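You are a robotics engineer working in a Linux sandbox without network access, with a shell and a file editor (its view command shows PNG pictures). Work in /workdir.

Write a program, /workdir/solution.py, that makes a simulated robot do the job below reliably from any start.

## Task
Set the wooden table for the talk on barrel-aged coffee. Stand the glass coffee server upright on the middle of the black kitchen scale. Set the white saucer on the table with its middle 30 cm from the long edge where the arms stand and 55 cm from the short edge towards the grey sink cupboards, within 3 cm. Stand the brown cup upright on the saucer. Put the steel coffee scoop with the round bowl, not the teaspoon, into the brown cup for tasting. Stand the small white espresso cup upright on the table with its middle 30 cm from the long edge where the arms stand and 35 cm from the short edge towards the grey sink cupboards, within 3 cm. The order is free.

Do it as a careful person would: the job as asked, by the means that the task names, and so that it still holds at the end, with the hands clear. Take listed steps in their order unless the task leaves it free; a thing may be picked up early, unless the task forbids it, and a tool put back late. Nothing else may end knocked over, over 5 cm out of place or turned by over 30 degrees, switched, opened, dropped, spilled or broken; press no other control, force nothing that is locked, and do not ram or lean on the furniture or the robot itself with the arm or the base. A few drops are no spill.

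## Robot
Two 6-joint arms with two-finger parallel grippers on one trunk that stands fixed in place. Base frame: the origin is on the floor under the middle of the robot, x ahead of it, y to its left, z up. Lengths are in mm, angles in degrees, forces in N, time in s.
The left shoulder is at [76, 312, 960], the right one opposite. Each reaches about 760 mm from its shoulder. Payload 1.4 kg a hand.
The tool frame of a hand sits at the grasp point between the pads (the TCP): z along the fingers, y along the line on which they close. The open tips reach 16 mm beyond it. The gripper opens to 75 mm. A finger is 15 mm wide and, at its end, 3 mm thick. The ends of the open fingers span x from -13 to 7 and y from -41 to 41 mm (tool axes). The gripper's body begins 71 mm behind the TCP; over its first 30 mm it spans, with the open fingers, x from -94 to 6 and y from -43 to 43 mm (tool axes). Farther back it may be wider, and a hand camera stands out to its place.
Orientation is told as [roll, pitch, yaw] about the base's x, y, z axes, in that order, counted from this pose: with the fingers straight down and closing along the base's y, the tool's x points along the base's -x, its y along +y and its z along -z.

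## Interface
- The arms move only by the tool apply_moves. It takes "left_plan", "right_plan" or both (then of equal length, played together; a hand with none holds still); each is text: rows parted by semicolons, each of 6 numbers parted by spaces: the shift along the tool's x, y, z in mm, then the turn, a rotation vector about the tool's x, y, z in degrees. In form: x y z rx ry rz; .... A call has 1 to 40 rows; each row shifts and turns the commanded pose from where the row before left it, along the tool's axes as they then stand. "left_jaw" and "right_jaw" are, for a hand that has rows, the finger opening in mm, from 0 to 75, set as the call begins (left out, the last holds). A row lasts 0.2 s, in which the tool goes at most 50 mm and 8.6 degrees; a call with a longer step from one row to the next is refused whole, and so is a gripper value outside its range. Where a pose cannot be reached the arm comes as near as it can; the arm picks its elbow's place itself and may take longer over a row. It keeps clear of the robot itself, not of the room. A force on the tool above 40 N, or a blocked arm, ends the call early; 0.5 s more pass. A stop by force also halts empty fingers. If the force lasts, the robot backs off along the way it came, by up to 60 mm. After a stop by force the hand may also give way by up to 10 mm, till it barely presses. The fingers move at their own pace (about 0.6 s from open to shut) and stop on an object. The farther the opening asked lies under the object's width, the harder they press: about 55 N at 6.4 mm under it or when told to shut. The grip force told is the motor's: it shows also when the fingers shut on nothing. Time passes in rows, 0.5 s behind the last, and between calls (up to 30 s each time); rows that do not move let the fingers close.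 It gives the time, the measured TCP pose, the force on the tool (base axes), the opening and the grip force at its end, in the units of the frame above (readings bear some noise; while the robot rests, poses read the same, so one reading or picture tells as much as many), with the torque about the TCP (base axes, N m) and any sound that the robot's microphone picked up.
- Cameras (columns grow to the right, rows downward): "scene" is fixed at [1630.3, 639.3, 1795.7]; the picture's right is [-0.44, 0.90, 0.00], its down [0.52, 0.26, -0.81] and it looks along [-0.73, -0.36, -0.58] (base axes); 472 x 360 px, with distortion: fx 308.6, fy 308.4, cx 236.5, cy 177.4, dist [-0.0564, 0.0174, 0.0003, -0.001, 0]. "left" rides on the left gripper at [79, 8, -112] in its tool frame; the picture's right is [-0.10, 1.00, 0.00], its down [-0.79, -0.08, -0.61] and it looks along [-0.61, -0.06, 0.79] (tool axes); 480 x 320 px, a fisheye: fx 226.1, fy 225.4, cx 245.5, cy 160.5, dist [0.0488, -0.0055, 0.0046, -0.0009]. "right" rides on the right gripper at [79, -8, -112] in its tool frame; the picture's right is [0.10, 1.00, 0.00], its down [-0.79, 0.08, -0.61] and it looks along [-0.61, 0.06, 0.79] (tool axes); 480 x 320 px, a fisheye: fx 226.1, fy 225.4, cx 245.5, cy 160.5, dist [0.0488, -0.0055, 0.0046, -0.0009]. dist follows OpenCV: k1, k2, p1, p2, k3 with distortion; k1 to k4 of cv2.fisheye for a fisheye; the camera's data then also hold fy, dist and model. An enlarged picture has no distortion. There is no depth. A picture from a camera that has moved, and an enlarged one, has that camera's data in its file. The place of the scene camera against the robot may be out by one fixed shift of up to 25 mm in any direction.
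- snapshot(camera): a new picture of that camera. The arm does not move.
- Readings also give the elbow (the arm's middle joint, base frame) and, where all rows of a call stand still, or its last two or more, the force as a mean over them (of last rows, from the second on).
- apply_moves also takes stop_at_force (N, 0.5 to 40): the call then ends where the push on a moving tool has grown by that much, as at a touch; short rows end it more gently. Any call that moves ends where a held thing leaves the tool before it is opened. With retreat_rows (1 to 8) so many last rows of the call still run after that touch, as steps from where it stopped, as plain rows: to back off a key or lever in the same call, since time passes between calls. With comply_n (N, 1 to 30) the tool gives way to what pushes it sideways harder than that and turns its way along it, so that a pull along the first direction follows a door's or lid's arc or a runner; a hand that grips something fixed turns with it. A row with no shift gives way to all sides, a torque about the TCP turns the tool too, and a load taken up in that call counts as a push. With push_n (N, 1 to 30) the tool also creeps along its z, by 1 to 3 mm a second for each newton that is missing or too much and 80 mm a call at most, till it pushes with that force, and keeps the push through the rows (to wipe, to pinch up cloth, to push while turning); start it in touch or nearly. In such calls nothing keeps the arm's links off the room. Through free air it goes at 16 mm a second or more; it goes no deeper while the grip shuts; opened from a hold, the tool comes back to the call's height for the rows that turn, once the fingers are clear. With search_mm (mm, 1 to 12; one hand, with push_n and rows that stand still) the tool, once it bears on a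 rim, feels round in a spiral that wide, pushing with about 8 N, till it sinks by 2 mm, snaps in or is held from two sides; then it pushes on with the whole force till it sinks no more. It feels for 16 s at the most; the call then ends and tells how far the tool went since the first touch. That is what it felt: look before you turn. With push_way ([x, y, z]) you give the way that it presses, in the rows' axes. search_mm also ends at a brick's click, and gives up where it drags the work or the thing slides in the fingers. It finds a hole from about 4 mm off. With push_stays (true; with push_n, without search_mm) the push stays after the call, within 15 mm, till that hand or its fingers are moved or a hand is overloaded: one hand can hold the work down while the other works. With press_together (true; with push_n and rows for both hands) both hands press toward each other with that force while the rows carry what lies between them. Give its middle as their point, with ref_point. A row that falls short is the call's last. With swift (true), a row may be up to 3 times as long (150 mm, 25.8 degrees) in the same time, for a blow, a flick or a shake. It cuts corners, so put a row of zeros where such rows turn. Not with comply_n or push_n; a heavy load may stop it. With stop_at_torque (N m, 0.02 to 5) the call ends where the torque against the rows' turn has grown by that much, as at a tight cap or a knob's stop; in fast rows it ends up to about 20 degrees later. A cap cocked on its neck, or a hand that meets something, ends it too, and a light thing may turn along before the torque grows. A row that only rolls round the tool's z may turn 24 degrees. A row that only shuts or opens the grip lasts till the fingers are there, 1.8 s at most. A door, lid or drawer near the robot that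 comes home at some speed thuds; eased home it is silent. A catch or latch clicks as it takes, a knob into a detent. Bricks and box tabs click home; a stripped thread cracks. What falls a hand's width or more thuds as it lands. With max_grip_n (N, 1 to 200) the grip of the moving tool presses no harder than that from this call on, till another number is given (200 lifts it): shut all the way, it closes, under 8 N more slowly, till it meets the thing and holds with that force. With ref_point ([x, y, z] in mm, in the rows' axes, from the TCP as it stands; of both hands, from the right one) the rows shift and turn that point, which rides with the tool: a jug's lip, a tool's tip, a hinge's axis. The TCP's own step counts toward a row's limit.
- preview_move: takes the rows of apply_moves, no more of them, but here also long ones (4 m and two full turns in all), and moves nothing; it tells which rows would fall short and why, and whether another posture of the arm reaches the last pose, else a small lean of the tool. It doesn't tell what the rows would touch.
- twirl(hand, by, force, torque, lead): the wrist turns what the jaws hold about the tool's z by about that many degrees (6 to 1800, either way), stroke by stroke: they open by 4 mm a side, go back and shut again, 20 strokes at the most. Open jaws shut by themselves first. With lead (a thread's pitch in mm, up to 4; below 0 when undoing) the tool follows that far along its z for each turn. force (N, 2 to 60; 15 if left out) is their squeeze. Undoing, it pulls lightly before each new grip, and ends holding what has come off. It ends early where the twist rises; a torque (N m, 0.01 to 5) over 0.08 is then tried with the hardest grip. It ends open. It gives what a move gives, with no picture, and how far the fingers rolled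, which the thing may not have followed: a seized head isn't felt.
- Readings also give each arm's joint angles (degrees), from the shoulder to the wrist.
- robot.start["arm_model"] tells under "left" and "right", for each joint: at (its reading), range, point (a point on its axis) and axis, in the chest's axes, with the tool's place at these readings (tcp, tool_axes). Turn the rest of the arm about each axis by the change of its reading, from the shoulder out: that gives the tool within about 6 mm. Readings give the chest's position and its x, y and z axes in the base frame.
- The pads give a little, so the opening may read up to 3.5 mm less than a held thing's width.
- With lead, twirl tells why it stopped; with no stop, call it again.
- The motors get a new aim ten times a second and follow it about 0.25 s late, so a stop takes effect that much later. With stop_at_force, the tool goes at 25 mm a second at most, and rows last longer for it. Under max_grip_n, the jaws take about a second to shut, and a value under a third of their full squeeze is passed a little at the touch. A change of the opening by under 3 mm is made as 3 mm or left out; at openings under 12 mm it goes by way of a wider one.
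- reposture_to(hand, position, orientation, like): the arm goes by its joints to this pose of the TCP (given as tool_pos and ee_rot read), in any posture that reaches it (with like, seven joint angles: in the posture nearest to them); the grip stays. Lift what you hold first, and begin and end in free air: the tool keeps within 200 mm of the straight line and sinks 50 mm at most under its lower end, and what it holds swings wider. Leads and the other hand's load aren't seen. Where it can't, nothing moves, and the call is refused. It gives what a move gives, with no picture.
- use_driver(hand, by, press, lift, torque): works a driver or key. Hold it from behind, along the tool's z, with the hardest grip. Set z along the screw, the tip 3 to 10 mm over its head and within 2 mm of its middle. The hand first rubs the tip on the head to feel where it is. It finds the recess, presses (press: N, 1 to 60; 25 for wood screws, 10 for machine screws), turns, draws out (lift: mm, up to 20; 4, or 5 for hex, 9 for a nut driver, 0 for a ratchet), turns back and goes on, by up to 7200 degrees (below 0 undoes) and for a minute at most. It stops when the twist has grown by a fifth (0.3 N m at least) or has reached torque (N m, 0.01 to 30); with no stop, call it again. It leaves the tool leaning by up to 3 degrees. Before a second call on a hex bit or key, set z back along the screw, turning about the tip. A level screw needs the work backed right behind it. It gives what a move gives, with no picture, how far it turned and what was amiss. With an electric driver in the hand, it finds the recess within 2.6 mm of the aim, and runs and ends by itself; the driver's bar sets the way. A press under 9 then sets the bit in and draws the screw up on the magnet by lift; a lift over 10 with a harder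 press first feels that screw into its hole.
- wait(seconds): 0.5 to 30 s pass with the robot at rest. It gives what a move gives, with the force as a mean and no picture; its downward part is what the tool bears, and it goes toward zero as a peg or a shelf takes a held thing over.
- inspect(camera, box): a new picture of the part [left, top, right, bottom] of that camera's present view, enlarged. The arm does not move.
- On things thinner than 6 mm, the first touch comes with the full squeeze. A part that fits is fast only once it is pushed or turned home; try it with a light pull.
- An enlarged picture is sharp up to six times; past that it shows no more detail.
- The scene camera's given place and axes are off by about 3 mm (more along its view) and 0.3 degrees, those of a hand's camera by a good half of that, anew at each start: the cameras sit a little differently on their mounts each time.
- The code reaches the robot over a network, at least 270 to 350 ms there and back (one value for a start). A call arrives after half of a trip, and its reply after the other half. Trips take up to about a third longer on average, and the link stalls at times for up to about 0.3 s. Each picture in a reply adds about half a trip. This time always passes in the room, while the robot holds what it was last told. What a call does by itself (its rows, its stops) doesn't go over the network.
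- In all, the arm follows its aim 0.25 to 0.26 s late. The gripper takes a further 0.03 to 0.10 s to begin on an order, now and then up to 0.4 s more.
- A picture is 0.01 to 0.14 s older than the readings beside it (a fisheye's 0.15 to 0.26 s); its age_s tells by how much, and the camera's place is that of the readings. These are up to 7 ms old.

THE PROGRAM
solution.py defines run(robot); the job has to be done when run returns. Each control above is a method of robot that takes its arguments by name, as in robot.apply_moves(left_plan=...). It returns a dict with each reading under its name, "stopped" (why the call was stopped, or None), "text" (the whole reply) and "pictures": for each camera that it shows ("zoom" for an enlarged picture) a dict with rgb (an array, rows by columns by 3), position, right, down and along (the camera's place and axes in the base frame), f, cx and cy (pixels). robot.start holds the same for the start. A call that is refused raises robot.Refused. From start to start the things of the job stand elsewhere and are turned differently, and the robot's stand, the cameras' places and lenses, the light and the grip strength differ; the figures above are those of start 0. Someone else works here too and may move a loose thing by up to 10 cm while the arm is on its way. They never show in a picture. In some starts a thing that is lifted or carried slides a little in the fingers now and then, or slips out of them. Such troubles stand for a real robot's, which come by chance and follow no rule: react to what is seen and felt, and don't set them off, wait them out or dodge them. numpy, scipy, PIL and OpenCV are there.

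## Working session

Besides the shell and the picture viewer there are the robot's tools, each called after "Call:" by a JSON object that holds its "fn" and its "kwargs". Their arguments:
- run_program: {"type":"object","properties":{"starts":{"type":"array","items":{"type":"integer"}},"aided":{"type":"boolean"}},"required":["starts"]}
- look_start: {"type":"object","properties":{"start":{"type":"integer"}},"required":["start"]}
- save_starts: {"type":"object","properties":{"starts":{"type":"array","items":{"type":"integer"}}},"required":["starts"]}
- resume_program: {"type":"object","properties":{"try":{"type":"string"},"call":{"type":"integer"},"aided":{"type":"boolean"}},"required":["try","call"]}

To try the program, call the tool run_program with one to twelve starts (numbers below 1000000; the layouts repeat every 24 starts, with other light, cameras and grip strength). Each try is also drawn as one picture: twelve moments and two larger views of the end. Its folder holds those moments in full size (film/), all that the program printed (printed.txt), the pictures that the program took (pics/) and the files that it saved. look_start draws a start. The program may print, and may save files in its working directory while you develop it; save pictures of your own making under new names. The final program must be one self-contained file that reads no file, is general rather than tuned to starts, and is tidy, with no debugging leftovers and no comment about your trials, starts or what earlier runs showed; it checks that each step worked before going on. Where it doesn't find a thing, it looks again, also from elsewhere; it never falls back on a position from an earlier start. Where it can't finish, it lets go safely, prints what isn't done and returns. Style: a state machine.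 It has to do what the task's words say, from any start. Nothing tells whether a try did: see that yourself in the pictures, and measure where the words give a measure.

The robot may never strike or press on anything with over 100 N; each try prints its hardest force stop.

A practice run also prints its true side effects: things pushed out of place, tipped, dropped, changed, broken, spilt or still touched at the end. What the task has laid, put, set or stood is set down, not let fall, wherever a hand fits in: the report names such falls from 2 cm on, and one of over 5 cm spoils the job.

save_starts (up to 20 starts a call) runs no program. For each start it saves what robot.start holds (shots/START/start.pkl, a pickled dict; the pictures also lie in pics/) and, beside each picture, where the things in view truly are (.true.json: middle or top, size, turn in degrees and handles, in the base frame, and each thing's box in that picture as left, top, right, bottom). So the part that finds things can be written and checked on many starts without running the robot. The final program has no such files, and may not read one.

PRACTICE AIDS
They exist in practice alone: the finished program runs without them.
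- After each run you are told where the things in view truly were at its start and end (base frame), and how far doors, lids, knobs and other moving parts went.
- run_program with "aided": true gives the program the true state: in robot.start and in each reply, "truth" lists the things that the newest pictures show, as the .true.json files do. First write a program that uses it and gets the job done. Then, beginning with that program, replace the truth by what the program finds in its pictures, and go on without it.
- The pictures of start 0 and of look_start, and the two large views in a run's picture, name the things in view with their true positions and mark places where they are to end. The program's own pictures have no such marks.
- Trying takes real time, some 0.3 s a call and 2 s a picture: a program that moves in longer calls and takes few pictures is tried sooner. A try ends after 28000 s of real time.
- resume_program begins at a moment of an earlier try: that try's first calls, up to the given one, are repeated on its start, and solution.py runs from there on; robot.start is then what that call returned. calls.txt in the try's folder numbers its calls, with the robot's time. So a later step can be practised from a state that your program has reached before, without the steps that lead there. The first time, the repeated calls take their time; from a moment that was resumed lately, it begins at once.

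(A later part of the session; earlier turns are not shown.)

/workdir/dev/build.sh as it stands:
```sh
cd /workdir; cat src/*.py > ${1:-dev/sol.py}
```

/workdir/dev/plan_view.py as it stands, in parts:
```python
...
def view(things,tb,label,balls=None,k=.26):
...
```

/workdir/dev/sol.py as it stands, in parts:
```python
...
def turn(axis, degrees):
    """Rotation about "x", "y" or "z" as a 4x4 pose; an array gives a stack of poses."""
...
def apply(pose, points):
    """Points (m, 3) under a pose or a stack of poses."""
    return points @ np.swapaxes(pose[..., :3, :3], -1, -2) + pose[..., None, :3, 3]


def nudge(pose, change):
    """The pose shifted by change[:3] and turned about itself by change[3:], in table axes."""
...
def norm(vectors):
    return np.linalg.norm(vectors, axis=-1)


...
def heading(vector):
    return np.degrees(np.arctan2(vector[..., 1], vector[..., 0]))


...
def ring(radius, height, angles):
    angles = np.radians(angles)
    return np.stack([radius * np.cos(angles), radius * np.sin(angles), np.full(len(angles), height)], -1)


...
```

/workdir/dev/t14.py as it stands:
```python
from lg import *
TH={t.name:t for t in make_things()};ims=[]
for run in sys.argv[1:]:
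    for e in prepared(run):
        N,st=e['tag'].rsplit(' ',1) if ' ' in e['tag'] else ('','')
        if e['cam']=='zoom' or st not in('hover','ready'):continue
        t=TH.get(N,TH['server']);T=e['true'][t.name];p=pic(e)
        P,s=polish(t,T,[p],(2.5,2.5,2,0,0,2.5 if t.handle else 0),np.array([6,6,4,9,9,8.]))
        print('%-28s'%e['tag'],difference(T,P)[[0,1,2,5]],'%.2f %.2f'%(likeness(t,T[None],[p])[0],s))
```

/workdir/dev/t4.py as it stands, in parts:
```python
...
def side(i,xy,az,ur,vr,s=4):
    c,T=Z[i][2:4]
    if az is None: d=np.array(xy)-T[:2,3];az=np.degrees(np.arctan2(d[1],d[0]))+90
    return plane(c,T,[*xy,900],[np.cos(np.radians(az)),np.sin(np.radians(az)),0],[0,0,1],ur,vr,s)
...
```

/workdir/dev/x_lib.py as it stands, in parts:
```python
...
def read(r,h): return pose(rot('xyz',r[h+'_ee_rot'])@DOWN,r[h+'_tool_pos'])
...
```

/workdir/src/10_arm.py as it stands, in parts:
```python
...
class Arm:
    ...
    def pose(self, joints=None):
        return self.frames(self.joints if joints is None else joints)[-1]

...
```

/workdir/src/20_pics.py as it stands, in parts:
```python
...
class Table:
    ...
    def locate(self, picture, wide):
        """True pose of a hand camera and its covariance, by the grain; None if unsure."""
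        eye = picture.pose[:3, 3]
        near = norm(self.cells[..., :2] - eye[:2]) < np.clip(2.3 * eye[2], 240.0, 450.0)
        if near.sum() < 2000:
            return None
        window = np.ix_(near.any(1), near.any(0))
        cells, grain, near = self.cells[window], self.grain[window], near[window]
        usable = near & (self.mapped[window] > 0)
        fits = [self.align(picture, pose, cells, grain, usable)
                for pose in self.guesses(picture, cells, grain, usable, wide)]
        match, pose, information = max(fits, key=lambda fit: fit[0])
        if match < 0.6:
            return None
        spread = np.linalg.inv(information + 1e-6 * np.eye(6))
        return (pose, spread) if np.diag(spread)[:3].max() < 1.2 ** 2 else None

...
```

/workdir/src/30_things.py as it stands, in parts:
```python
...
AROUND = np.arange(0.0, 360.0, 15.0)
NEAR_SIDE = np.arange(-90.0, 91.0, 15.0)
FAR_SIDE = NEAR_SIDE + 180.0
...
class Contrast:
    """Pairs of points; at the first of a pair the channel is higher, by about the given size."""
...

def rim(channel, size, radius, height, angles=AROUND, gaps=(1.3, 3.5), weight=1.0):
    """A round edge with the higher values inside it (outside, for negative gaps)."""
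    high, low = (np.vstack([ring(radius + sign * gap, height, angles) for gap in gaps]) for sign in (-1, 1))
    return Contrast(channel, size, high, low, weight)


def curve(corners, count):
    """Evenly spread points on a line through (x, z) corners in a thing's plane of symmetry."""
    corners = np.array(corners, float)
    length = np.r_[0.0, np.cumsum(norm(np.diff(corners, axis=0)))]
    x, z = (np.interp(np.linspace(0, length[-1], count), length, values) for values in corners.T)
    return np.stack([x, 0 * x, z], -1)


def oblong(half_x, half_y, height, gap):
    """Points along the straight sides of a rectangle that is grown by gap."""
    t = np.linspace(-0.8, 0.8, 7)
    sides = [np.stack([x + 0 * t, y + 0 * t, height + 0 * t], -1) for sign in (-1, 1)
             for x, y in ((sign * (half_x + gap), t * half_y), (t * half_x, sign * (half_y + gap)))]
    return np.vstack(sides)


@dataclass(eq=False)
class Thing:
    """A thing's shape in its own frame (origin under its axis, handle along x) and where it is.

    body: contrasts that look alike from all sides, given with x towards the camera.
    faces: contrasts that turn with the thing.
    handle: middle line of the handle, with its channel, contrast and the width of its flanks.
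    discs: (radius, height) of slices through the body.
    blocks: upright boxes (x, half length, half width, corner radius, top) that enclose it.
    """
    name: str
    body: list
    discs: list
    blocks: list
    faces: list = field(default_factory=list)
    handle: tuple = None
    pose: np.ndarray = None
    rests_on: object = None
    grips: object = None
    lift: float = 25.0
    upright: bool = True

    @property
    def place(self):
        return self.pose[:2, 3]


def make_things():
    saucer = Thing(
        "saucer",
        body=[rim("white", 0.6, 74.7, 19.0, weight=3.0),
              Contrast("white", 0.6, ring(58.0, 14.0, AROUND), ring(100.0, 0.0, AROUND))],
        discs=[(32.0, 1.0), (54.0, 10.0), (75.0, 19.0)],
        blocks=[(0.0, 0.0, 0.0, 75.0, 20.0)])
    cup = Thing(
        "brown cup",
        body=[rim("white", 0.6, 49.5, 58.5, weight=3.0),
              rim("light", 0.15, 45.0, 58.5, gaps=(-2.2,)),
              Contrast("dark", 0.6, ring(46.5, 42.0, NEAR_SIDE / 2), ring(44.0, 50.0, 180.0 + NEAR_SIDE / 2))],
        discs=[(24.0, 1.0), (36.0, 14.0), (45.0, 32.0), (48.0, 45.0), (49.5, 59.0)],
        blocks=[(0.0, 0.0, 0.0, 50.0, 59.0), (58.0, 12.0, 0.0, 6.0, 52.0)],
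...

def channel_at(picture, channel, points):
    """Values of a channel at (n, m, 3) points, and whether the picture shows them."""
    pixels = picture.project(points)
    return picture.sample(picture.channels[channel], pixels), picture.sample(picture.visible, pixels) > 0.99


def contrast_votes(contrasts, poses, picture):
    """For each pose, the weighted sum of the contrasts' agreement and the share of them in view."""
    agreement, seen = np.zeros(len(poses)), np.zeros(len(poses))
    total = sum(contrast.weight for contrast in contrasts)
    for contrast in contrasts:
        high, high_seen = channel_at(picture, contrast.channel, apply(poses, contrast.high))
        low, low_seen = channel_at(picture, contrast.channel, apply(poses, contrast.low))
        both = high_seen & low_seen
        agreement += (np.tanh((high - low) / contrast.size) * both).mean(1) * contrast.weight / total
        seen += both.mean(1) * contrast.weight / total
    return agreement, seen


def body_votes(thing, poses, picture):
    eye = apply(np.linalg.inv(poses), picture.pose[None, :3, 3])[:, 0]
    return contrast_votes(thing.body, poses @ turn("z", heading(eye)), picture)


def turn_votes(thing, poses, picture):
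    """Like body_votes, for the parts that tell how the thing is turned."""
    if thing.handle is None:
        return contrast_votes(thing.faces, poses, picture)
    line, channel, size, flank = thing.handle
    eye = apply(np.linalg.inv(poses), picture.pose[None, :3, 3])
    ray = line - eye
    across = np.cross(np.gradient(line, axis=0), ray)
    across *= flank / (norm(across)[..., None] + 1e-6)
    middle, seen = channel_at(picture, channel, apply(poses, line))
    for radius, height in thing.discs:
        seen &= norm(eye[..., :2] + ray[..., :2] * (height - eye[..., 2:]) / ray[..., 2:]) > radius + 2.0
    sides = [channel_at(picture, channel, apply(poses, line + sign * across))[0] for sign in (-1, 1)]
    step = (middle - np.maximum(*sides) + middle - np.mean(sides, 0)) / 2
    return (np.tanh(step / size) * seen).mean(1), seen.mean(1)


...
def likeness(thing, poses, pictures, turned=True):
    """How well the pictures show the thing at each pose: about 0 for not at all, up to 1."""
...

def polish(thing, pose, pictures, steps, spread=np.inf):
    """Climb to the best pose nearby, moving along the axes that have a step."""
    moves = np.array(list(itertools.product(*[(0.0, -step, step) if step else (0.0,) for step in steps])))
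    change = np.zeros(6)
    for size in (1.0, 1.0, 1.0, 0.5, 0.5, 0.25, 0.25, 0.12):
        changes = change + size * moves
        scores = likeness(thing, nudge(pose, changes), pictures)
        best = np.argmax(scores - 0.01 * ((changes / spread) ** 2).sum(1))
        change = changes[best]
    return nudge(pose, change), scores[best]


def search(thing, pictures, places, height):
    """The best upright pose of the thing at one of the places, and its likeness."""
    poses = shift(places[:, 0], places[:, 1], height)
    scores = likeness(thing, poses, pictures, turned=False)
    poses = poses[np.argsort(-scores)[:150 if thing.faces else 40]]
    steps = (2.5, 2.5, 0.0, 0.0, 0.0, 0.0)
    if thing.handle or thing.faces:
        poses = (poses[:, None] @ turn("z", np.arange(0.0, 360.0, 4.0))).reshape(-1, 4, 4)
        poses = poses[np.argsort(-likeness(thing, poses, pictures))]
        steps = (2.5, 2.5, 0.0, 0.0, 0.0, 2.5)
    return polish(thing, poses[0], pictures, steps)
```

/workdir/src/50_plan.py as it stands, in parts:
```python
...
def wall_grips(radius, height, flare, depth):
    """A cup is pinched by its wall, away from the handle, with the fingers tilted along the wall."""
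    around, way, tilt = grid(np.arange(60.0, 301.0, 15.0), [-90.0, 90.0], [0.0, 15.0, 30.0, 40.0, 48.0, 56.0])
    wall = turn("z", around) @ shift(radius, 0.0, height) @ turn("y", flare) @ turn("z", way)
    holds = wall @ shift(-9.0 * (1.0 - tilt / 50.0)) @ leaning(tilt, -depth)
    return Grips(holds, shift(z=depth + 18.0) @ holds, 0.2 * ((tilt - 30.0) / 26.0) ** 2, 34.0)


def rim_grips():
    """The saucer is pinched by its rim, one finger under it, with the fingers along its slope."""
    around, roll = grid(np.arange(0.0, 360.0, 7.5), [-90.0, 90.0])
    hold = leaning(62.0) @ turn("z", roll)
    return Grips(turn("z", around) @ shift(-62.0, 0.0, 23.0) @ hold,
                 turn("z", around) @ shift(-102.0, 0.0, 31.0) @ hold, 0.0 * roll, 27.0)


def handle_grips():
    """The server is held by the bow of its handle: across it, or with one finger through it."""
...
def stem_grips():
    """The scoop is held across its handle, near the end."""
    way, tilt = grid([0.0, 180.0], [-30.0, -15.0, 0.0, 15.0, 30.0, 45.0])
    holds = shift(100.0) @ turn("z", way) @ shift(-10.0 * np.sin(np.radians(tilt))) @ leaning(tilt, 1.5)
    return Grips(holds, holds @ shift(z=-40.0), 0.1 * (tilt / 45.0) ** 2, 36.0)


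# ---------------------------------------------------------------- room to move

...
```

View /workdir/dev/m.png

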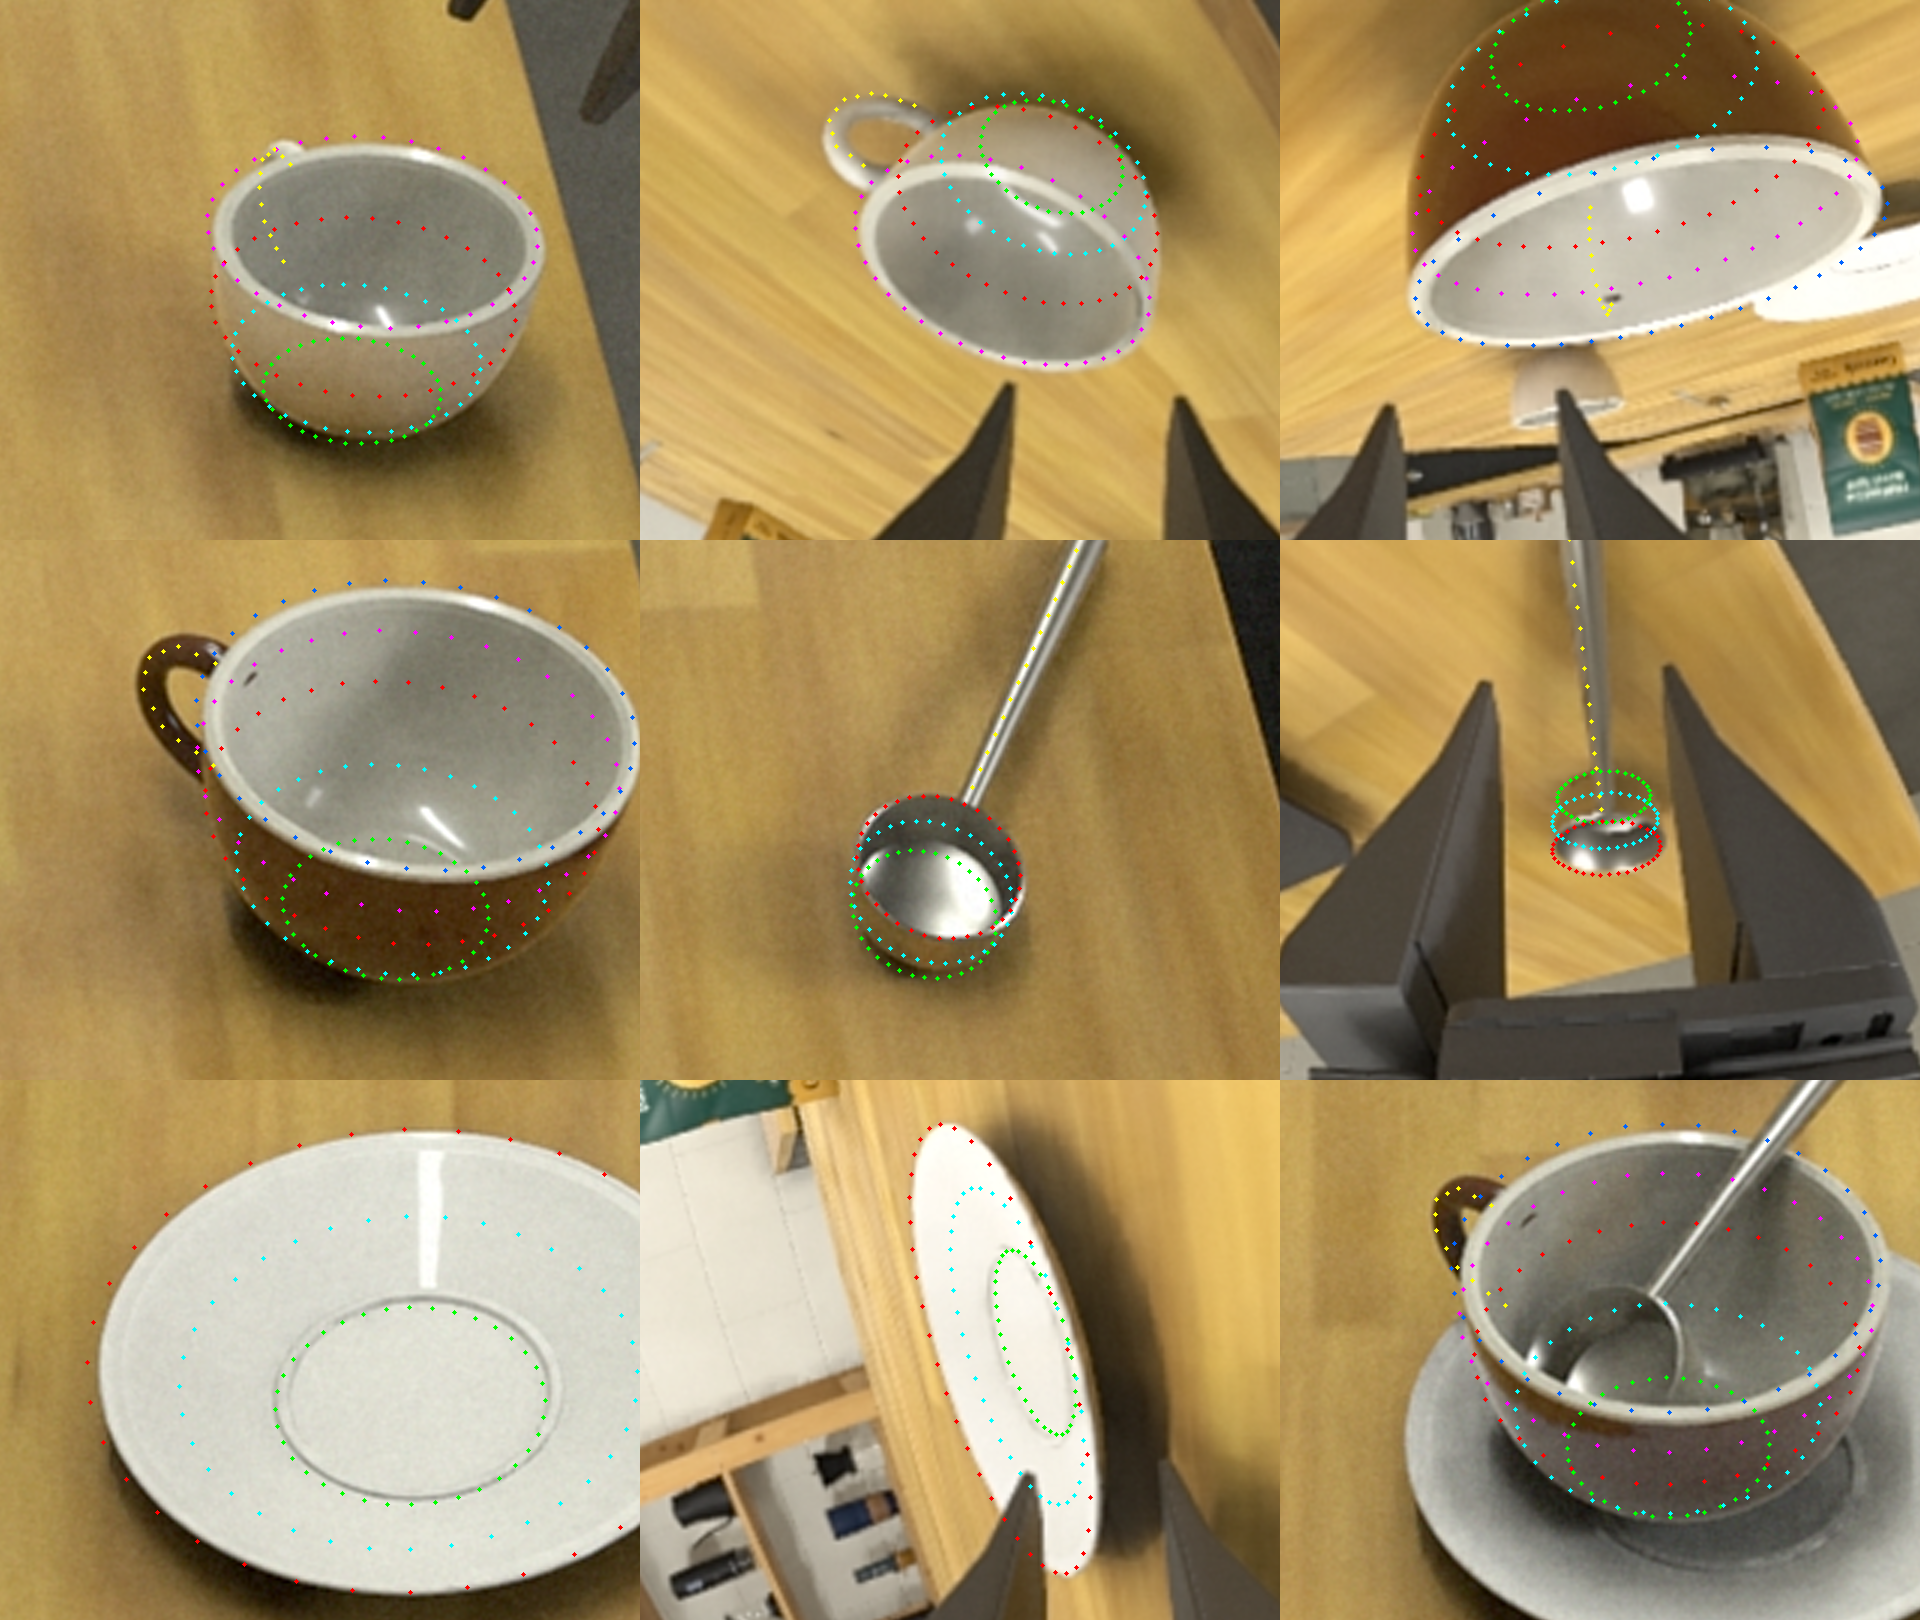

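```bash
cd /workdir && python3 - <<'E'
p='src/50_plan.py';s=open(p).read()
a=s.index('# ---------------------------------------------------------------- room to move')
open('src/25_grips.py','w').write(s[:a].lstrip('\n'));open(p,'w').write(s[a:])
p='src/30_things.py';s=open(p).read()
a=s.index('def rim(');b=s.index('def curve(')
s=s[:a]+'''def rim(channel, size, radius, height, angles=AROUND, gaps=(1.3, 3.5), weight=1.0):
    """A round edge, seen from +x and above, with the higher values inside it (outside, for negative gaps)."""
    facing = np.cos(np.radians(angles))[:, None]
    inward = ring(-1.0, 0.0, angles) * (1.0 - 0.3 * abs(facing)) + [0.0, 0.0, 0.7] * facing
    high, low = (np.vstack([ring(radius, height, angles) + sign * gap * inward for gap in gaps]) for sign in (1, -1))
    return Contrast(channel, size, high, low, weight)


def flank(channel, size, corners, weight=1.0):
    """The side of a round body, through (radius, height) corners, with the higher values inside."""
    high, low = (np.vstack([curve(corners, 5) + [sign * gap, 0.0, 0.0] for gap in (1.5, 3.5)]) for sign in (-1, 1))
    return Contrast(channel, size, high, low, weight)


'''+s[b:]
a=s.index('@dataclass(eq=False)');b=s.index('def channel_at(')
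s=s[:a]+'''@dataclass(eq=False)
class Thing:
    """A thing's shape in its own frame (origin under its axis, handle along x) and where it is.

    body: contrasts that look alike from all sides, given with x towards the camera.
    flanks: contrasts at its outline on either side.
    faces: contrasts that turn with the thing.
    handle: middle line of the handle, with its channel, contrast and the width of its flanks.
    discs: (radius, height) of slices through the body.
    blocks: upright boxes (x, half length, half width, corner radius, top) that enclose it.
    seat: (x, radius, height) of the round patch on which other things can stand.
    """
    name: str
    body: list
    discs: list
    blocks: list
    flanks: list = field(default_factory=list)
    faces: list = field(default_factory=list)
    handle: tuple = None
    seat: tuple = None
    grips: Grips = None
    weight: float = 0.0
    lift: float = 25.0
    upright: bool = True
    pose: np.ndarray = None
    rests_on: "Thing" = None

    @property
    def place(self):
        return self.pose[:2, 3]


def make_things():
    saucer = Thing(
        "saucer",
        body=[rim("white", 0.6, 74.5, 18.5, weight=3.0),
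              Contrast("white", 0.6, ring(58.0, 14.0, AROUND), ring(100.0, 0.0, AROUND))],
        discs=[(32.0, 1.0), (54.0, 10.0), (75.0, 19.0)],
        blocks=[(0.0, 0.0, 0.0, 75.0, 20.0)],
        seat=(0.0, 45.0, 6.0), grips=rim_grips(), weight=2.0)
    cup = Thing(
        "brown cup",
        body=[rim("white", 0.6, 49.5, 58.0, weight=3.0),
              rim("light", 0.15, 45.0, 58.5, gaps=(-2.2,)),
              Contrast("dark", 0.6, ring(46.5, 42.0, NEAR_SIDE / 2), ring(44.0, 50.0, 180.0 + NEAR_SIDE / 2))],
        flanks=[flank("dark", 0.5, [(38.0, 15.0), (45.5, 32.0)], weight=0.5)],
        discs=[(24.0, 1.0), (36.0, 14.0), (45.0, 32.0), (48.0, 45.0), (49.5, 59.0)],
        blocks=[(0.0, 0.0, 0.0, 50.0, 59.0), (58.0, 12.0, 0.0, 6.0, 52.0)],
        handle=(curve([(53, 48), (63, 48), (71, 40), (71, 30), (64, 21), (50, 18)], 12), "dark", 0.4, 7.5),
        grips=wall_grips(47.5, 59.0, 8.0, 22.0), weight=2.5, lift=28.0)
    espresso = Thing(
        "espresso cup",
        body=[rim("white", 0.5, 36.5, 43.0, weight=3.0),
              rim("light", 0.15, 32.2, 43.5, gaps=(-2.2,)),
              Contrast("plain", 0.4, ring(24.0, 43.5, AROUND), ring(70.0, 10.0, AROUND))],
        flanks=[flank("white", 0.4, [(29.5, 12.0), (34.0, 24.0)], weight=0.5)],
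        discs=[(20.0, 1.0), (28.0, 10.0), (34.0, 24.0), (36.5, 44.0)],
        blocks=[(0.0, 0.0, 0.0, 37.0, 44.0), (44.0, 8.0, 0.0, 5.0, 39.0)],
        handle=(curve([(40, 36), (48, 35), (53, 29), (53, 21), (48, 14), (38, 11)], 12), "white", 0.25, 6.0),
        grips=wall_grips(34.7, 44.0, 12.0, 19.0), weight=1.2)
    server = Thing(
        "server",
        body=[rim("dark", 0.6, 56.0, 6.0, NEAR_SIDE * 0.6),
              rim("dark", 0.6, 43.0, 110.0, FAR_SIDE, weight=0.7),
              rim("dark", 0.5, 42.5, 110.5, NEAR_SIDE * 0.8, gaps=(-1.3, -3.0)),
              rim("dark", 0.5, 22.0, 124.5),
              Contrast("dark", 1.0, ring(43.0, 98.0, NEAR_SIDE), ring(90.0, 0.0, NEAR_SIDE))],
        flanks=[flank("dark", 0.6, [(44.8, 89.0), (43.8, 107.0)], weight=0.6),
                flank("dark", 0.6, [(58.0, 15.0), (56.5, 24.0), (54.0, 33.0)], weight=0.6)],
        discs=[(52.0, 2.0), (62.0, 15.0), (54.0, 42.0), (47.0, 65.0), (43.0, 88.0), (44.0, 117.0)],
        blocks=[(0.0, 0.0, 0.0, 62.0, 45.0), (0.0, 0.0, 0.0, 54.0, 85.0), (-4.0, 3.0, 0.0, 44.0, 120.0),
                (0.0, 0.0, 0.0, 22.0, 129.0), (64.0, 15.0, 0.0, 6.0, 114.0)],
        handle=(curve([(52, 112), (58, 110), (67, 102), (75, 89), (80, 74), (80, 60), (76.5, 48), (69, 40), (63, 41),
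                       (48, 82)], 26), "dark", 0.5, 7.5),
        grips=handle_grips(), weight=6.3)
    scoop = Thing(
        "scoop",
        body=[rim("plain", 0.4, 19.7, 24.0, weight=2.0),
              Contrast("plain", 0.4, ring(10.0, 24.0, AROUND), ring(42.0, 8.0, AROUND))],
        discs=[(18.0, 1.0), (20.0, 12.0), (20.0, 24.0)],
        blocks=[(0.0, 0.0, 0.0, 21.0, 25.0), (48.0, 26.0, 0.0, 5.0, 25.0), (98.0, 24.0, 0.0, 6.0, 19.0)],
        handle=(curve([(26, 23), (124, 8)], 16), "plain", 0.3, 6.5),
        grips=stem_grips(), weight=0.4, lift=72.0, upright=False)
    display = np.array([[-88.0, y, 18.0] for y in (-26.0, -22.0, 22.0, 26.0)])
    scale = Thing(
        "scale",
        body=[Contrast("plain", 0.5, ring(78.0, 18.0, AROUND), ring(150.0, 0.0, AROUND))],
        faces=[Contrast("plain", 0.5, *[np.vstack([oblong(110.0, 85.0, 14.0, sign * gap) for gap in (3.0, 8.0)])
                                        for sign in (-1, 1)], weight=3.0),
               Contrast("light", 0.6, display, display + [26.0, 0.0, 0.0], weight=0.5)],
        discs=[(85.0, 18.0)],
        blocks=[(0.0, 95.0, 70.0, 15.0, 19.0), (-86.0, 0.0, 55.0, 10.0, 23.0)],
        seat=(18.0, 90.0, 18.0))
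    return scale, saucer, cup, server, espresso, scoop


'''+s[b:]
a=s.index('def contrast_votes(');b=s.index('def turn_votes(')
s=s[:a]+'''def contrast_votes(marks, picture):
    """For (contrast, poses) pairs, the weighted agreement at each pose and the share that is in view."""
    agreement = seen = 0.0
    total = sum(contrast.weight for contrast, _ in marks)
    for contrast, poses in marks:
        high, high_seen = channel_at(picture, contrast.channel, apply(poses, contrast.high))
        low, low_seen = channel_at(picture, contrast.channel, apply(poses, contrast.low))
        both = high_seen & low_seen
        agreement = agreement + (np.tanh((high - low) / contrast.size) * both).mean(1) * contrast.weight / total
        seen = seen + both.mean(1) * contrast.weight / total
    return agreement, seen


def camera_from(poses, picture):
    """Where the picture's camera lies in the frame of each pose."""
    return np.einsum("nij,ni->nj", poses[:, :3, :3], picture.pose[:3, 3] - poses[:, :3, 3])


def body_votes(thing, poses, picture):
    eye = camera_from(poses, picture)
    facing = poses @ turn("z", heading(eye))
    marks = [(contrast, facing) for contrast in thing.body]
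    for contrast in thing.flanks:
        grazing = np.degrees(np.arccos(np.minimum(contrast.high[:, 0].mean() / norm(eye[:, :2]), 0.9)))
        marks += [(contrast, facing @ turn("z", sign * grazing)) for sign in (-1, 1)]
    return contrast_votes(marks, picture)


'''+s[b:]
s=s.replace("return contrast_votes(thing.faces, poses, picture)","return contrast_votes([(contrast, poses) for contrast in thing.faces], picture)")
s=s.replace("    eye = apply(np.linalg.inv(poses), picture.pose[None, :3, 3])\n","    eye = camera_from(poses, picture)[:, None]\n")
s=s.replace('''    line, channel, size, flank = thing.handle''','''    line, channel, size, beside = thing.handle''').replace("across *= flank / (","across *= beside / (")
s=s.replace("with its channel, contrast and the width of its flanks.","with its channel, its contrast and how far beside it to compare.")
a=s.index('def polish(');b=s.index('def search(')
s=s[:a]+'''def polish(thing, pose, pictures, spread):
    """The likeliest pose within about this spread of the given one, by ever narrower sampling; its likeness."""
    spread = np.array(spread) + 1e-3
    draws = np.random.default_rng(1).standard_normal((240, 6))
    middle, shape = np.zeros(6), np.diag(spread)
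    for _ in range(9):
        changes = middle + np.vstack([draws, -draws]) @ shape.T
        scores = likeness(thing, nudge(pose, changes), pictures)
        order = np.argsort(0.01 * ((changes / spread) ** 2).sum(1) - scores)[:30]
        steps = changes[order] - middle
        middle, shape = changes[order].mean(0), np.linalg.cholesky(steps.T @ steps / 30 + np.diag((spread / 100) ** 2))
    return nudge(pose, middle), scores[order].mean()


'''+s[b:]
s=s.replace("steps = (2.5, 2.5, 0.0, 0.0, 0.0, 0.0)","spread = (5.0, 5.0, 0.0, 0.0, 0.0, 0.0)").replace("steps = (2.5, 2.5, 0.0, 0.0, 0.0, 2.5)","spread = (5.0, 5.0, 0.0, 0.0, 0.0, 5.0)").replace("pictures, steps)","pictures, spread)")
open(p,'w').write(s.rstrip('\n')+'\n\n\n')
p='src/40_rig.py';s=open(p).read();open(p,'w').write(s.strip('\n')+'\n\n\n')
p='src/20_pics.py';s=open(p).read();s=s.replace("< 1.2 ** 2 else","< 2.0 ** 2 else");open(p,'w').write(s.strip('\n')+'\n\n\n')
E
bash dev/build.sh; cd dev; sed -i 's/P,s=polish.*/P,s=polish(t,T,[p],(5,5,3,0,0,5 if t.handle else 0))/' t14.py; time python3 t14.py 008_start15 008_start12 009_start22 009_start20; cd ..; python3 dev/t6.py
```

```text
espresso cup hover           [-2.2  1.6  3.5  3.7] 0.16 1.09
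espresso cup ready           [-2.6  0.4  3.5  3.6] 0.42 1.07
server hover                 [ 1.6  1.5 -5.5 -1.6] 0.25 0.66
server ready                 [-0.3 -0.6 -1.3  9.9] 0.42 0.63
saucer hover                 [-4.   0.7  0.9 -0. ] 0.69 0.81
saucer ready                 [-3.9 -0.3  0.  -0. ] 0.64 0.77
brown cup hover              [-1.5 -0.2  0.1  0. ] 0.74 0.81
brown cup ready              [-1.6 -0.9  0.2  0.1] 0.67 0.73
scoop hover                  [-2.  -1.   0.5 -0.5] 1.05 1.14
scoop ready                  [-1.1  0.1 -1.8 -0.6] 0.90 1.07
espresso cup hover           [-3.1  0.3  4.3  0.1] 0.21 0.79
espresso cup ready           [-3.2 -0.8  4.   0. ] 0.21 0.68
server hover                 [0.4 7.6 1.1 4.6] 0.20 0.90
server ready                 [1.7 8.5 1.  5.3] 0.07 0.83
A55/0/53/66 hover            [ 2.9  1.7 -3.3  7.6] 0.32 0.68
A55/0/53/66 ready            [ 1.2  2.2 -1.9 -3.5] 0.39 0.76
A45/0/64/42 hover            [ 1.9  0.6 -3.4  9.2] 0.43 0.77
A45/0/64/42 ready            [-5.1  2.4  1.2 -1.8] 0.49 0.82
A55/0/63/44 hover            [ 2.3  1.9  1.8 -2.7] 0.42 0.74
A55/0/63/44 ready            [ 0.5  1.3 -0.9 -2.7] 0.68 0.97
A65/0/53/66 hover            [-2.1  1.4 -3.8 -2.4] 0.38 0.71
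A65/0/53/66 ready            [-0.2  1.8 -1.5 -2.5] 0.84 1.02
A45/0/55/60 hover            [ 2.8  2.3 -3.7  7.4] 0.45 0.70
A45/0/55/60 ready            [-2.   1.5 -0.6  8.1] 0.39 0.72
A20/180/69/43 hover          [-1.8  4.8 -2.4  1.1] -0.00 0.62
A20/180/69/43 ready          [ 2.4  6.5  2.  -2.4] -0.47 0.52
A20/180/55/62 hover          [ 2.9  5.8 -2.5  0.2] 0.03 0.69
A20/180/55/62 ready          [ 0.9  6.5 -4.  -1.1] -0.27 0.61
B1/0/62/78/72/-3 hover       [-2.3  1.4 -1.3  0.7] 0.83 0.93
B1/0/62/78/72/-3 ready       [-2.7  2.9  0.  -0.9] 0.91 0.99
B1/0/52/78/72/-3 hover       [-2.1  0.9 -3.8  2.4] 0.83 0.98
B1/0/52/78/72/-3 ready       [-1.1  0.3 -2.3  0.7] 0.95 1.00
B1/-20/62/78/72/-3 hover     [ 3.6  0.2 -1.   1.3] 0.79 0.87
B1/-20/62/78/72/-3 ready     [ 0.1  0.2 -0.9  0.6] 0.95 0.97
B1/0/72/78/72/-3 hover       [-2.3  1.   0.1 -0.4] 0.78 0.87
B1/0/72/78/72/-3 ready       [-1.2  0.8 -0.8 -0.4] 0.92 0.98
B1/-20/52/78/72/-3 hover     [ 2.3 -0.1 -3.8  4.6] 0.73 0.87
B1/-20/52/78/72/-3 ready     [ 0.9 -0.9 -2.4  1.1] 0.85 0.99
B1/0/62/78/72/2 hover        [-2.1  0.2 -1.9  0.3] 0.73 0.96
B1/0/62/78/72/2 ready        [-2.5  1.2 -0.9  0.4] 0.88 0.98
B1/15/52/78/72/-3 hover      [-3.9  0.9 -3.9  2.4] 0.61 0.90
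B1/15/52/78/72/-3 ready      [-1.4 -0.7  0.7  0.5] 0.89 0.99
B-1/0/62/78/72/-3 hover      [ 3.8 -0.8  0.6  0.5] 0.86 0.90
B-1/0/62/78/72/-3 ready      [-1.4 -0.1  1.5  0.9] 0.94 1.00
B-1/0/52/78/72/-3 hover      [ 2.3  1.1 -1.7 -1.7] 0.88 0.98
B-1/0/52/78/72/-3 ready      [ 2.8 -0.1  2.6  3.6] 0.97 1.05
start 0 dz [-12.9  -0.2   0.1   0.1] [False, True, False, True]
  scale         | [-2.5 -0.8]    0 s=1.21 t=0.9 | [-53.7  15.8]  -91 s=0.46 t=0.5 | [-2.5 -0.9]    0 s=1.15 t=1.4
  saucer        | [-2.5 -0.7]  152 s=0.92 t=0.2 | [ 0.8 -7.6]  152 s=0.25 t=0.1 | [-2.4 -0.7]  152 s=0.86 t=0.3
  brown cup     | [ 0.1 -0. ]   -1 s=1.22 t=0.7 | [-0.5 -2.8]   10 s=0.86 t=0.4 | [-0.5 -1.1]    3 s=0.99 t=1.2
  server        | [ 3.2 -1.7]   -2 s=0.97 t=1.3 | [-12.3  -7.8]  122 s=0.55 t=0.8 | [ 3.1 -1.8]   -2 s=0.84 t=2.1
  espresso cup  | [0.3 0.6]  -50 s=0.71 t=0.7 | [-0.8 -0.6]    5 s=0.69 t=0.4 | [-0.5  0. ]    4 s=0.84 t=1.2
  scoop         | [ 3.5 -3.7]   -1 s=0.88 t=0.5 | [-23.2 -23.3]    3 s=0.99 t=0.3 | [ 3.5 -4. ]   -0 s=0.59 t=0.9
start 1 dz [-8.8 -0.2  0.1  0.4] [True, True, True, True]
  scale         | [-2.1  2.1]   -0 s=1.08 t=0.8 | [ 0.3 -1. ]   -0 s=0.95 t=0.5 | [-1.8  1.8]    0 s=1.02 t=1.3
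  saucer        | [-1.8  2.9]   43 s=0.91 t=0.2 | [-1.5  1.3]   43 s=0.50 t=0.1 | [-1.6  2.5]   43 s=0.78 t=0.3
  brown cup     | [-0.4  0.6]    0 s=1.03 t=0.6 | [-2.4  5.9]   -2 s=0.71 t=0.4 | [-0.6  1.2]    1 s=0.81 t=1.1
  server        | [ 0.4 -0.2]   -1 s=0.96 t=1.2 | [-4.9  4.3]   -2 s=0.83 t=0.8 | [-2.   3.3]    0 s=0.82 t=2.0
  espresso cup  | [-0.7 -0. ]    4 s=0.90 t=0.6 | [-1.3 -0.2]   -1 s=0.59 t=0.4 | [-1.1 -0.1]    3 s=0.74 t=1.1
  scoop         | [2.  0.9]    0 s=1.04 t=0.5 | [-4.7  3.1]   -1 s=1.15 t=0.3 | [-2.3  1.2]   -1 s=1.01 t=0.8
start 10 dz [-2.2  0.1  0.3 -0.3] [True, True, False, True]
  scale         | [1.  1.2]    0 s=1.27 t=0.8 | [-4.9 -3.8]    0 s=1.01 t=0.5 | [-1.4 -0.1]   -0 s=1.15 t=1.2
  saucer        | [ 1.4 -0.1]   93 s=0.90 t=0.2 | [-5.1 -1.3]   93 s=0.55 t=0.1 | [ 1.4 -0. ]   93 s=0.81 t=0.3
  brown cup     | [-2.1  1. ]    2 s=1.03 t=0.6 | [-3.1 -2.7]   -4 s=0.87 t=0.4 | [-2.4 -1.2]    2 s=0.81 t=1.0
  server        | [-0.9  0.6]  -18 s=0.70 t=1.1 | [-2.6  0.4]    2 s=0.89 t=0.8 | [-1.2  0.6]    3 s=0.95 t=1.9
  espresso cup  | [-0.7 -0.7]    1 s=0.83 t=0.7 | [-1.7  0. ]   -4 s=0.91 t=0.5 | [-1.1 -0.7]   -0 s=0.89 t=1.2
  scoop         | [-1.6  5.3]    0 s=1.12 t=0.5 | [-5.7  0.1]   -0 s=0.98 t=0.3 | [-3.5  3.5]    0 s=0.99 t=0.8
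start 13 dz [-10.7   0.1  -0.   -0.1] [True, True, True, True]
  scale         | [-2.4 -0.1]    0 s=1.12 t=0.6 | [-2.6  0.8]    2 s=0.39 t=0.5 | [-2.5 -0.1]    0 s=1.00 t=1.0
  saucer        | [-0.1 -1.8] -179 s=0.94 t=0.1 | [ 1.  -1.7] -179 s=0.49 t=0.1 | [-0.  -1.8] -179 s=0.78 t=0.3
  brown cup     | [-1.  -1.8]   -1 s=0.93 t=0.5 | [-0.7 -5.8]    1 s=0.77 t=0.4 | [-1.7 -2.9]    1 s=0.78 t=0.9
  server        | [-1.3 -0.2]    3 s=0.93 t=0.8 | [ 3.7 -3.9]    6 s=0.60 t=0.8 | [-0.5 -0.8]    3 s=0.86 t=1.6
  espresso cup  | [-2.9  0.5]   -3 s=1.11 t=0.5 | [-5.6 -0.6]  -26 s=0.51 t=0.5 | [-3.4 -0.4]   -6 s=0.67 t=0.9
  scoop         | [-2.7  1.2]    1 s=1.07 t=0.3 | [-5.5 -3.5]   -1 s=1.06 t=0.3 | [-4.9 -0.7]   -1 s=1.04 t=0.7
start 15 dz [-18.   -0.3  -0.1   0.1] [True, True, True, True]
  scale         | [-1.4  0.1]    0 s=1.27 t=0.7 | [-1.3 -2. ]   -1 s=1.03 t=0.5 | [-1.4  0.1]    0 s=1.22 t=1.2
  saucer        | [-1.8  0.2]    0 s=0.94 t=0.2 | [-2.7 -1.1]   -0 s=0.64 t=0.1 | [-1.8  0.5]    0 s=0.84 t=0.3
  brown cup     | [-1.6  0.4]    3 s=1.15 t=0.6 | [-2.  -0.4]    1 s=1.03 t=0.5 | [-1.6  0.1]    1 s=1.08 t=1.0
  server        | [-0.5  3.1]    2 s=0.91 t=1.1 | [-2.8  1.8]   -4 s=0.84 t=0.8 | [-0.8  1.9]    1 s=0.85 t=1.8
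  espresso cup  | [-1.3  1.2]   10 s=0.68 t=0.6 | [-1.3  0. ]    0 s=0.94 t=0.5 | [-1.4  0.1]    0 s=0.92 t=1.0
  scoop         | [-0.1  0.7]   -0 s=1.18 t=0.4 | [ 0.1 -3.4]   -1 s=1.01 t=0.3 | [-0.1  0.5]   -0 s=1.12 t=0.7
start 17 dz [-23.6  -0.2  -0.1  -0.1] [True, True, True, True]
  scale         | [-3.6 -0.4]    0 s=1.16 t=0.8 | [ -64.8 -115.1]    1 s=0.33 t=0.5 | [-3.6 -0.8]   -0 s=1.15 t=1.3
  saucer        | [-1.1 -0.3]  -37 s=0.92 t=0.2 | [-1.5 -0.1]  -37 s=0.61 t=0.1 | [-1.1 -0.3]  -37 s=0.88 t=0.3
  brown cup     | [ 1.  -0.5]   -3 s=1.13 t=0.7 | [-0.2  0.6]   -3 s=0.88 t=0.5 | [0.6 0. ]   -3 s=1.01 t=1.1
  server        | [3.8 1.6]    3 s=0.84 t=1.3 | [-2.   0.8]   -3 s=0.95 t=0.8 | [3.  1.4]    2 s=0.83 t=2.1
  espresso cup  | [1.8 0.7]    5 s=1.01 t=0.7 | [ 0.1 -1.6]   -1 s=0.75 t=0.5 | [ 1.1 -0. ]    2 s=0.83 t=1.1
  scoop         | [9.1 0.5]    3 s=0.70 t=0.5 | [-0.  -1.9]    0 s=1.01 t=0.3 | [7.  1.1]    2 s=0.69 t=0.8
start 2 dz [-12.9  -0.2   0.1  -0.1] [True, True, True, True]
  scale         | [-0.9  1.1]    1 s=1.20 t=0.7 | [-7.6  4.8]    1 s=0.59 t=0.6 | [-0.8  1. ]    1 s=1.15 t=1.2
  saucer        | [-0.8  3.5]  156 s=0.90 t=0.2 | [-5.   4.2]  156 s=0.58 t=0.1 | [-0.9  3.5]  156 s=0.82 t=0.3
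  brown cup     | [-0.7  1.9]    2 s=1.11 t=0.6 | [-2.4  5. ]    0 s=0.91 t=0.5 | [-0.8  2.9]   -1 s=0.93 t=1.1
  server        | [-0.6  0.2]    0 s=1.04 t=1.0 | [-3.7  5.2]    4 s=0.59 t=0.8 | [-1.2  1.9]   -0 s=0.89 t=1.8
  espresso cup  | [-0.9  1.6]    6 s=0.86 t=0.6 | [-5.8 -0.8]  -11 s=0.67 t=0.5 | [-1.5  2.1]    0 s=0.68 t=1.1
  scoop         | [-0.4 -2.1]    0 s=1.05 t=0.4 | [-4.1 -0.7]   -0 s=0.93 t=0.3 | [-1. -2.]    0 s=1.04 t=0.7
start 7 dz [-4.4  0.  -0.2  0.1] [True, False, True, True]
  scale         | [-0.4  1.7]   -0 s=1.17 t=1.0 | [ 4.8 -3.9]   -1 s=0.78 t=0.5 | [-0.3  1.7]   -0 s=1.10 t=1.5
  saucer        | [1.4 4. ]   78 s=0.85 t=0.2 | [-3.8  0.8]   78 s=0.26 t=0.1 | [1.3 4. ]   78 s=0.77 t=0.4
  brown cup     | [-1.1  2.2]    1 s=1.11 t=0.9 | [-4.4  6. ]  141 s=0.48 t=0.5 | [-1.1  2.3]    0 s=0.93 t=1.3
  server        | [-2.9  1.3]    1 s=1.02 t=1.5 | [-3.6  1.1]   -2 s=0.56 t=0.8 | [-2.9  1.3]    1 s=0.94 t=2.4
  espresso cup  | [-0.1  3. ]   -4 s=1.11 t=0.9 | [-0.2  8.2] -159 s=0.20 t=0.5 | [-0.1  3. ]   -4 s=1.09 t=1.4
  scoop         | [-1.1  1.6]   -0 s=1.11 t=0.6 | [-2.5  3.2]   -1 s=0.73 t=0.3 | [-1.3  1.8]   -0 s=0.98 t=1.0
real	0m4.486s
user	0m4.524s
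sys	0m0.104s
```

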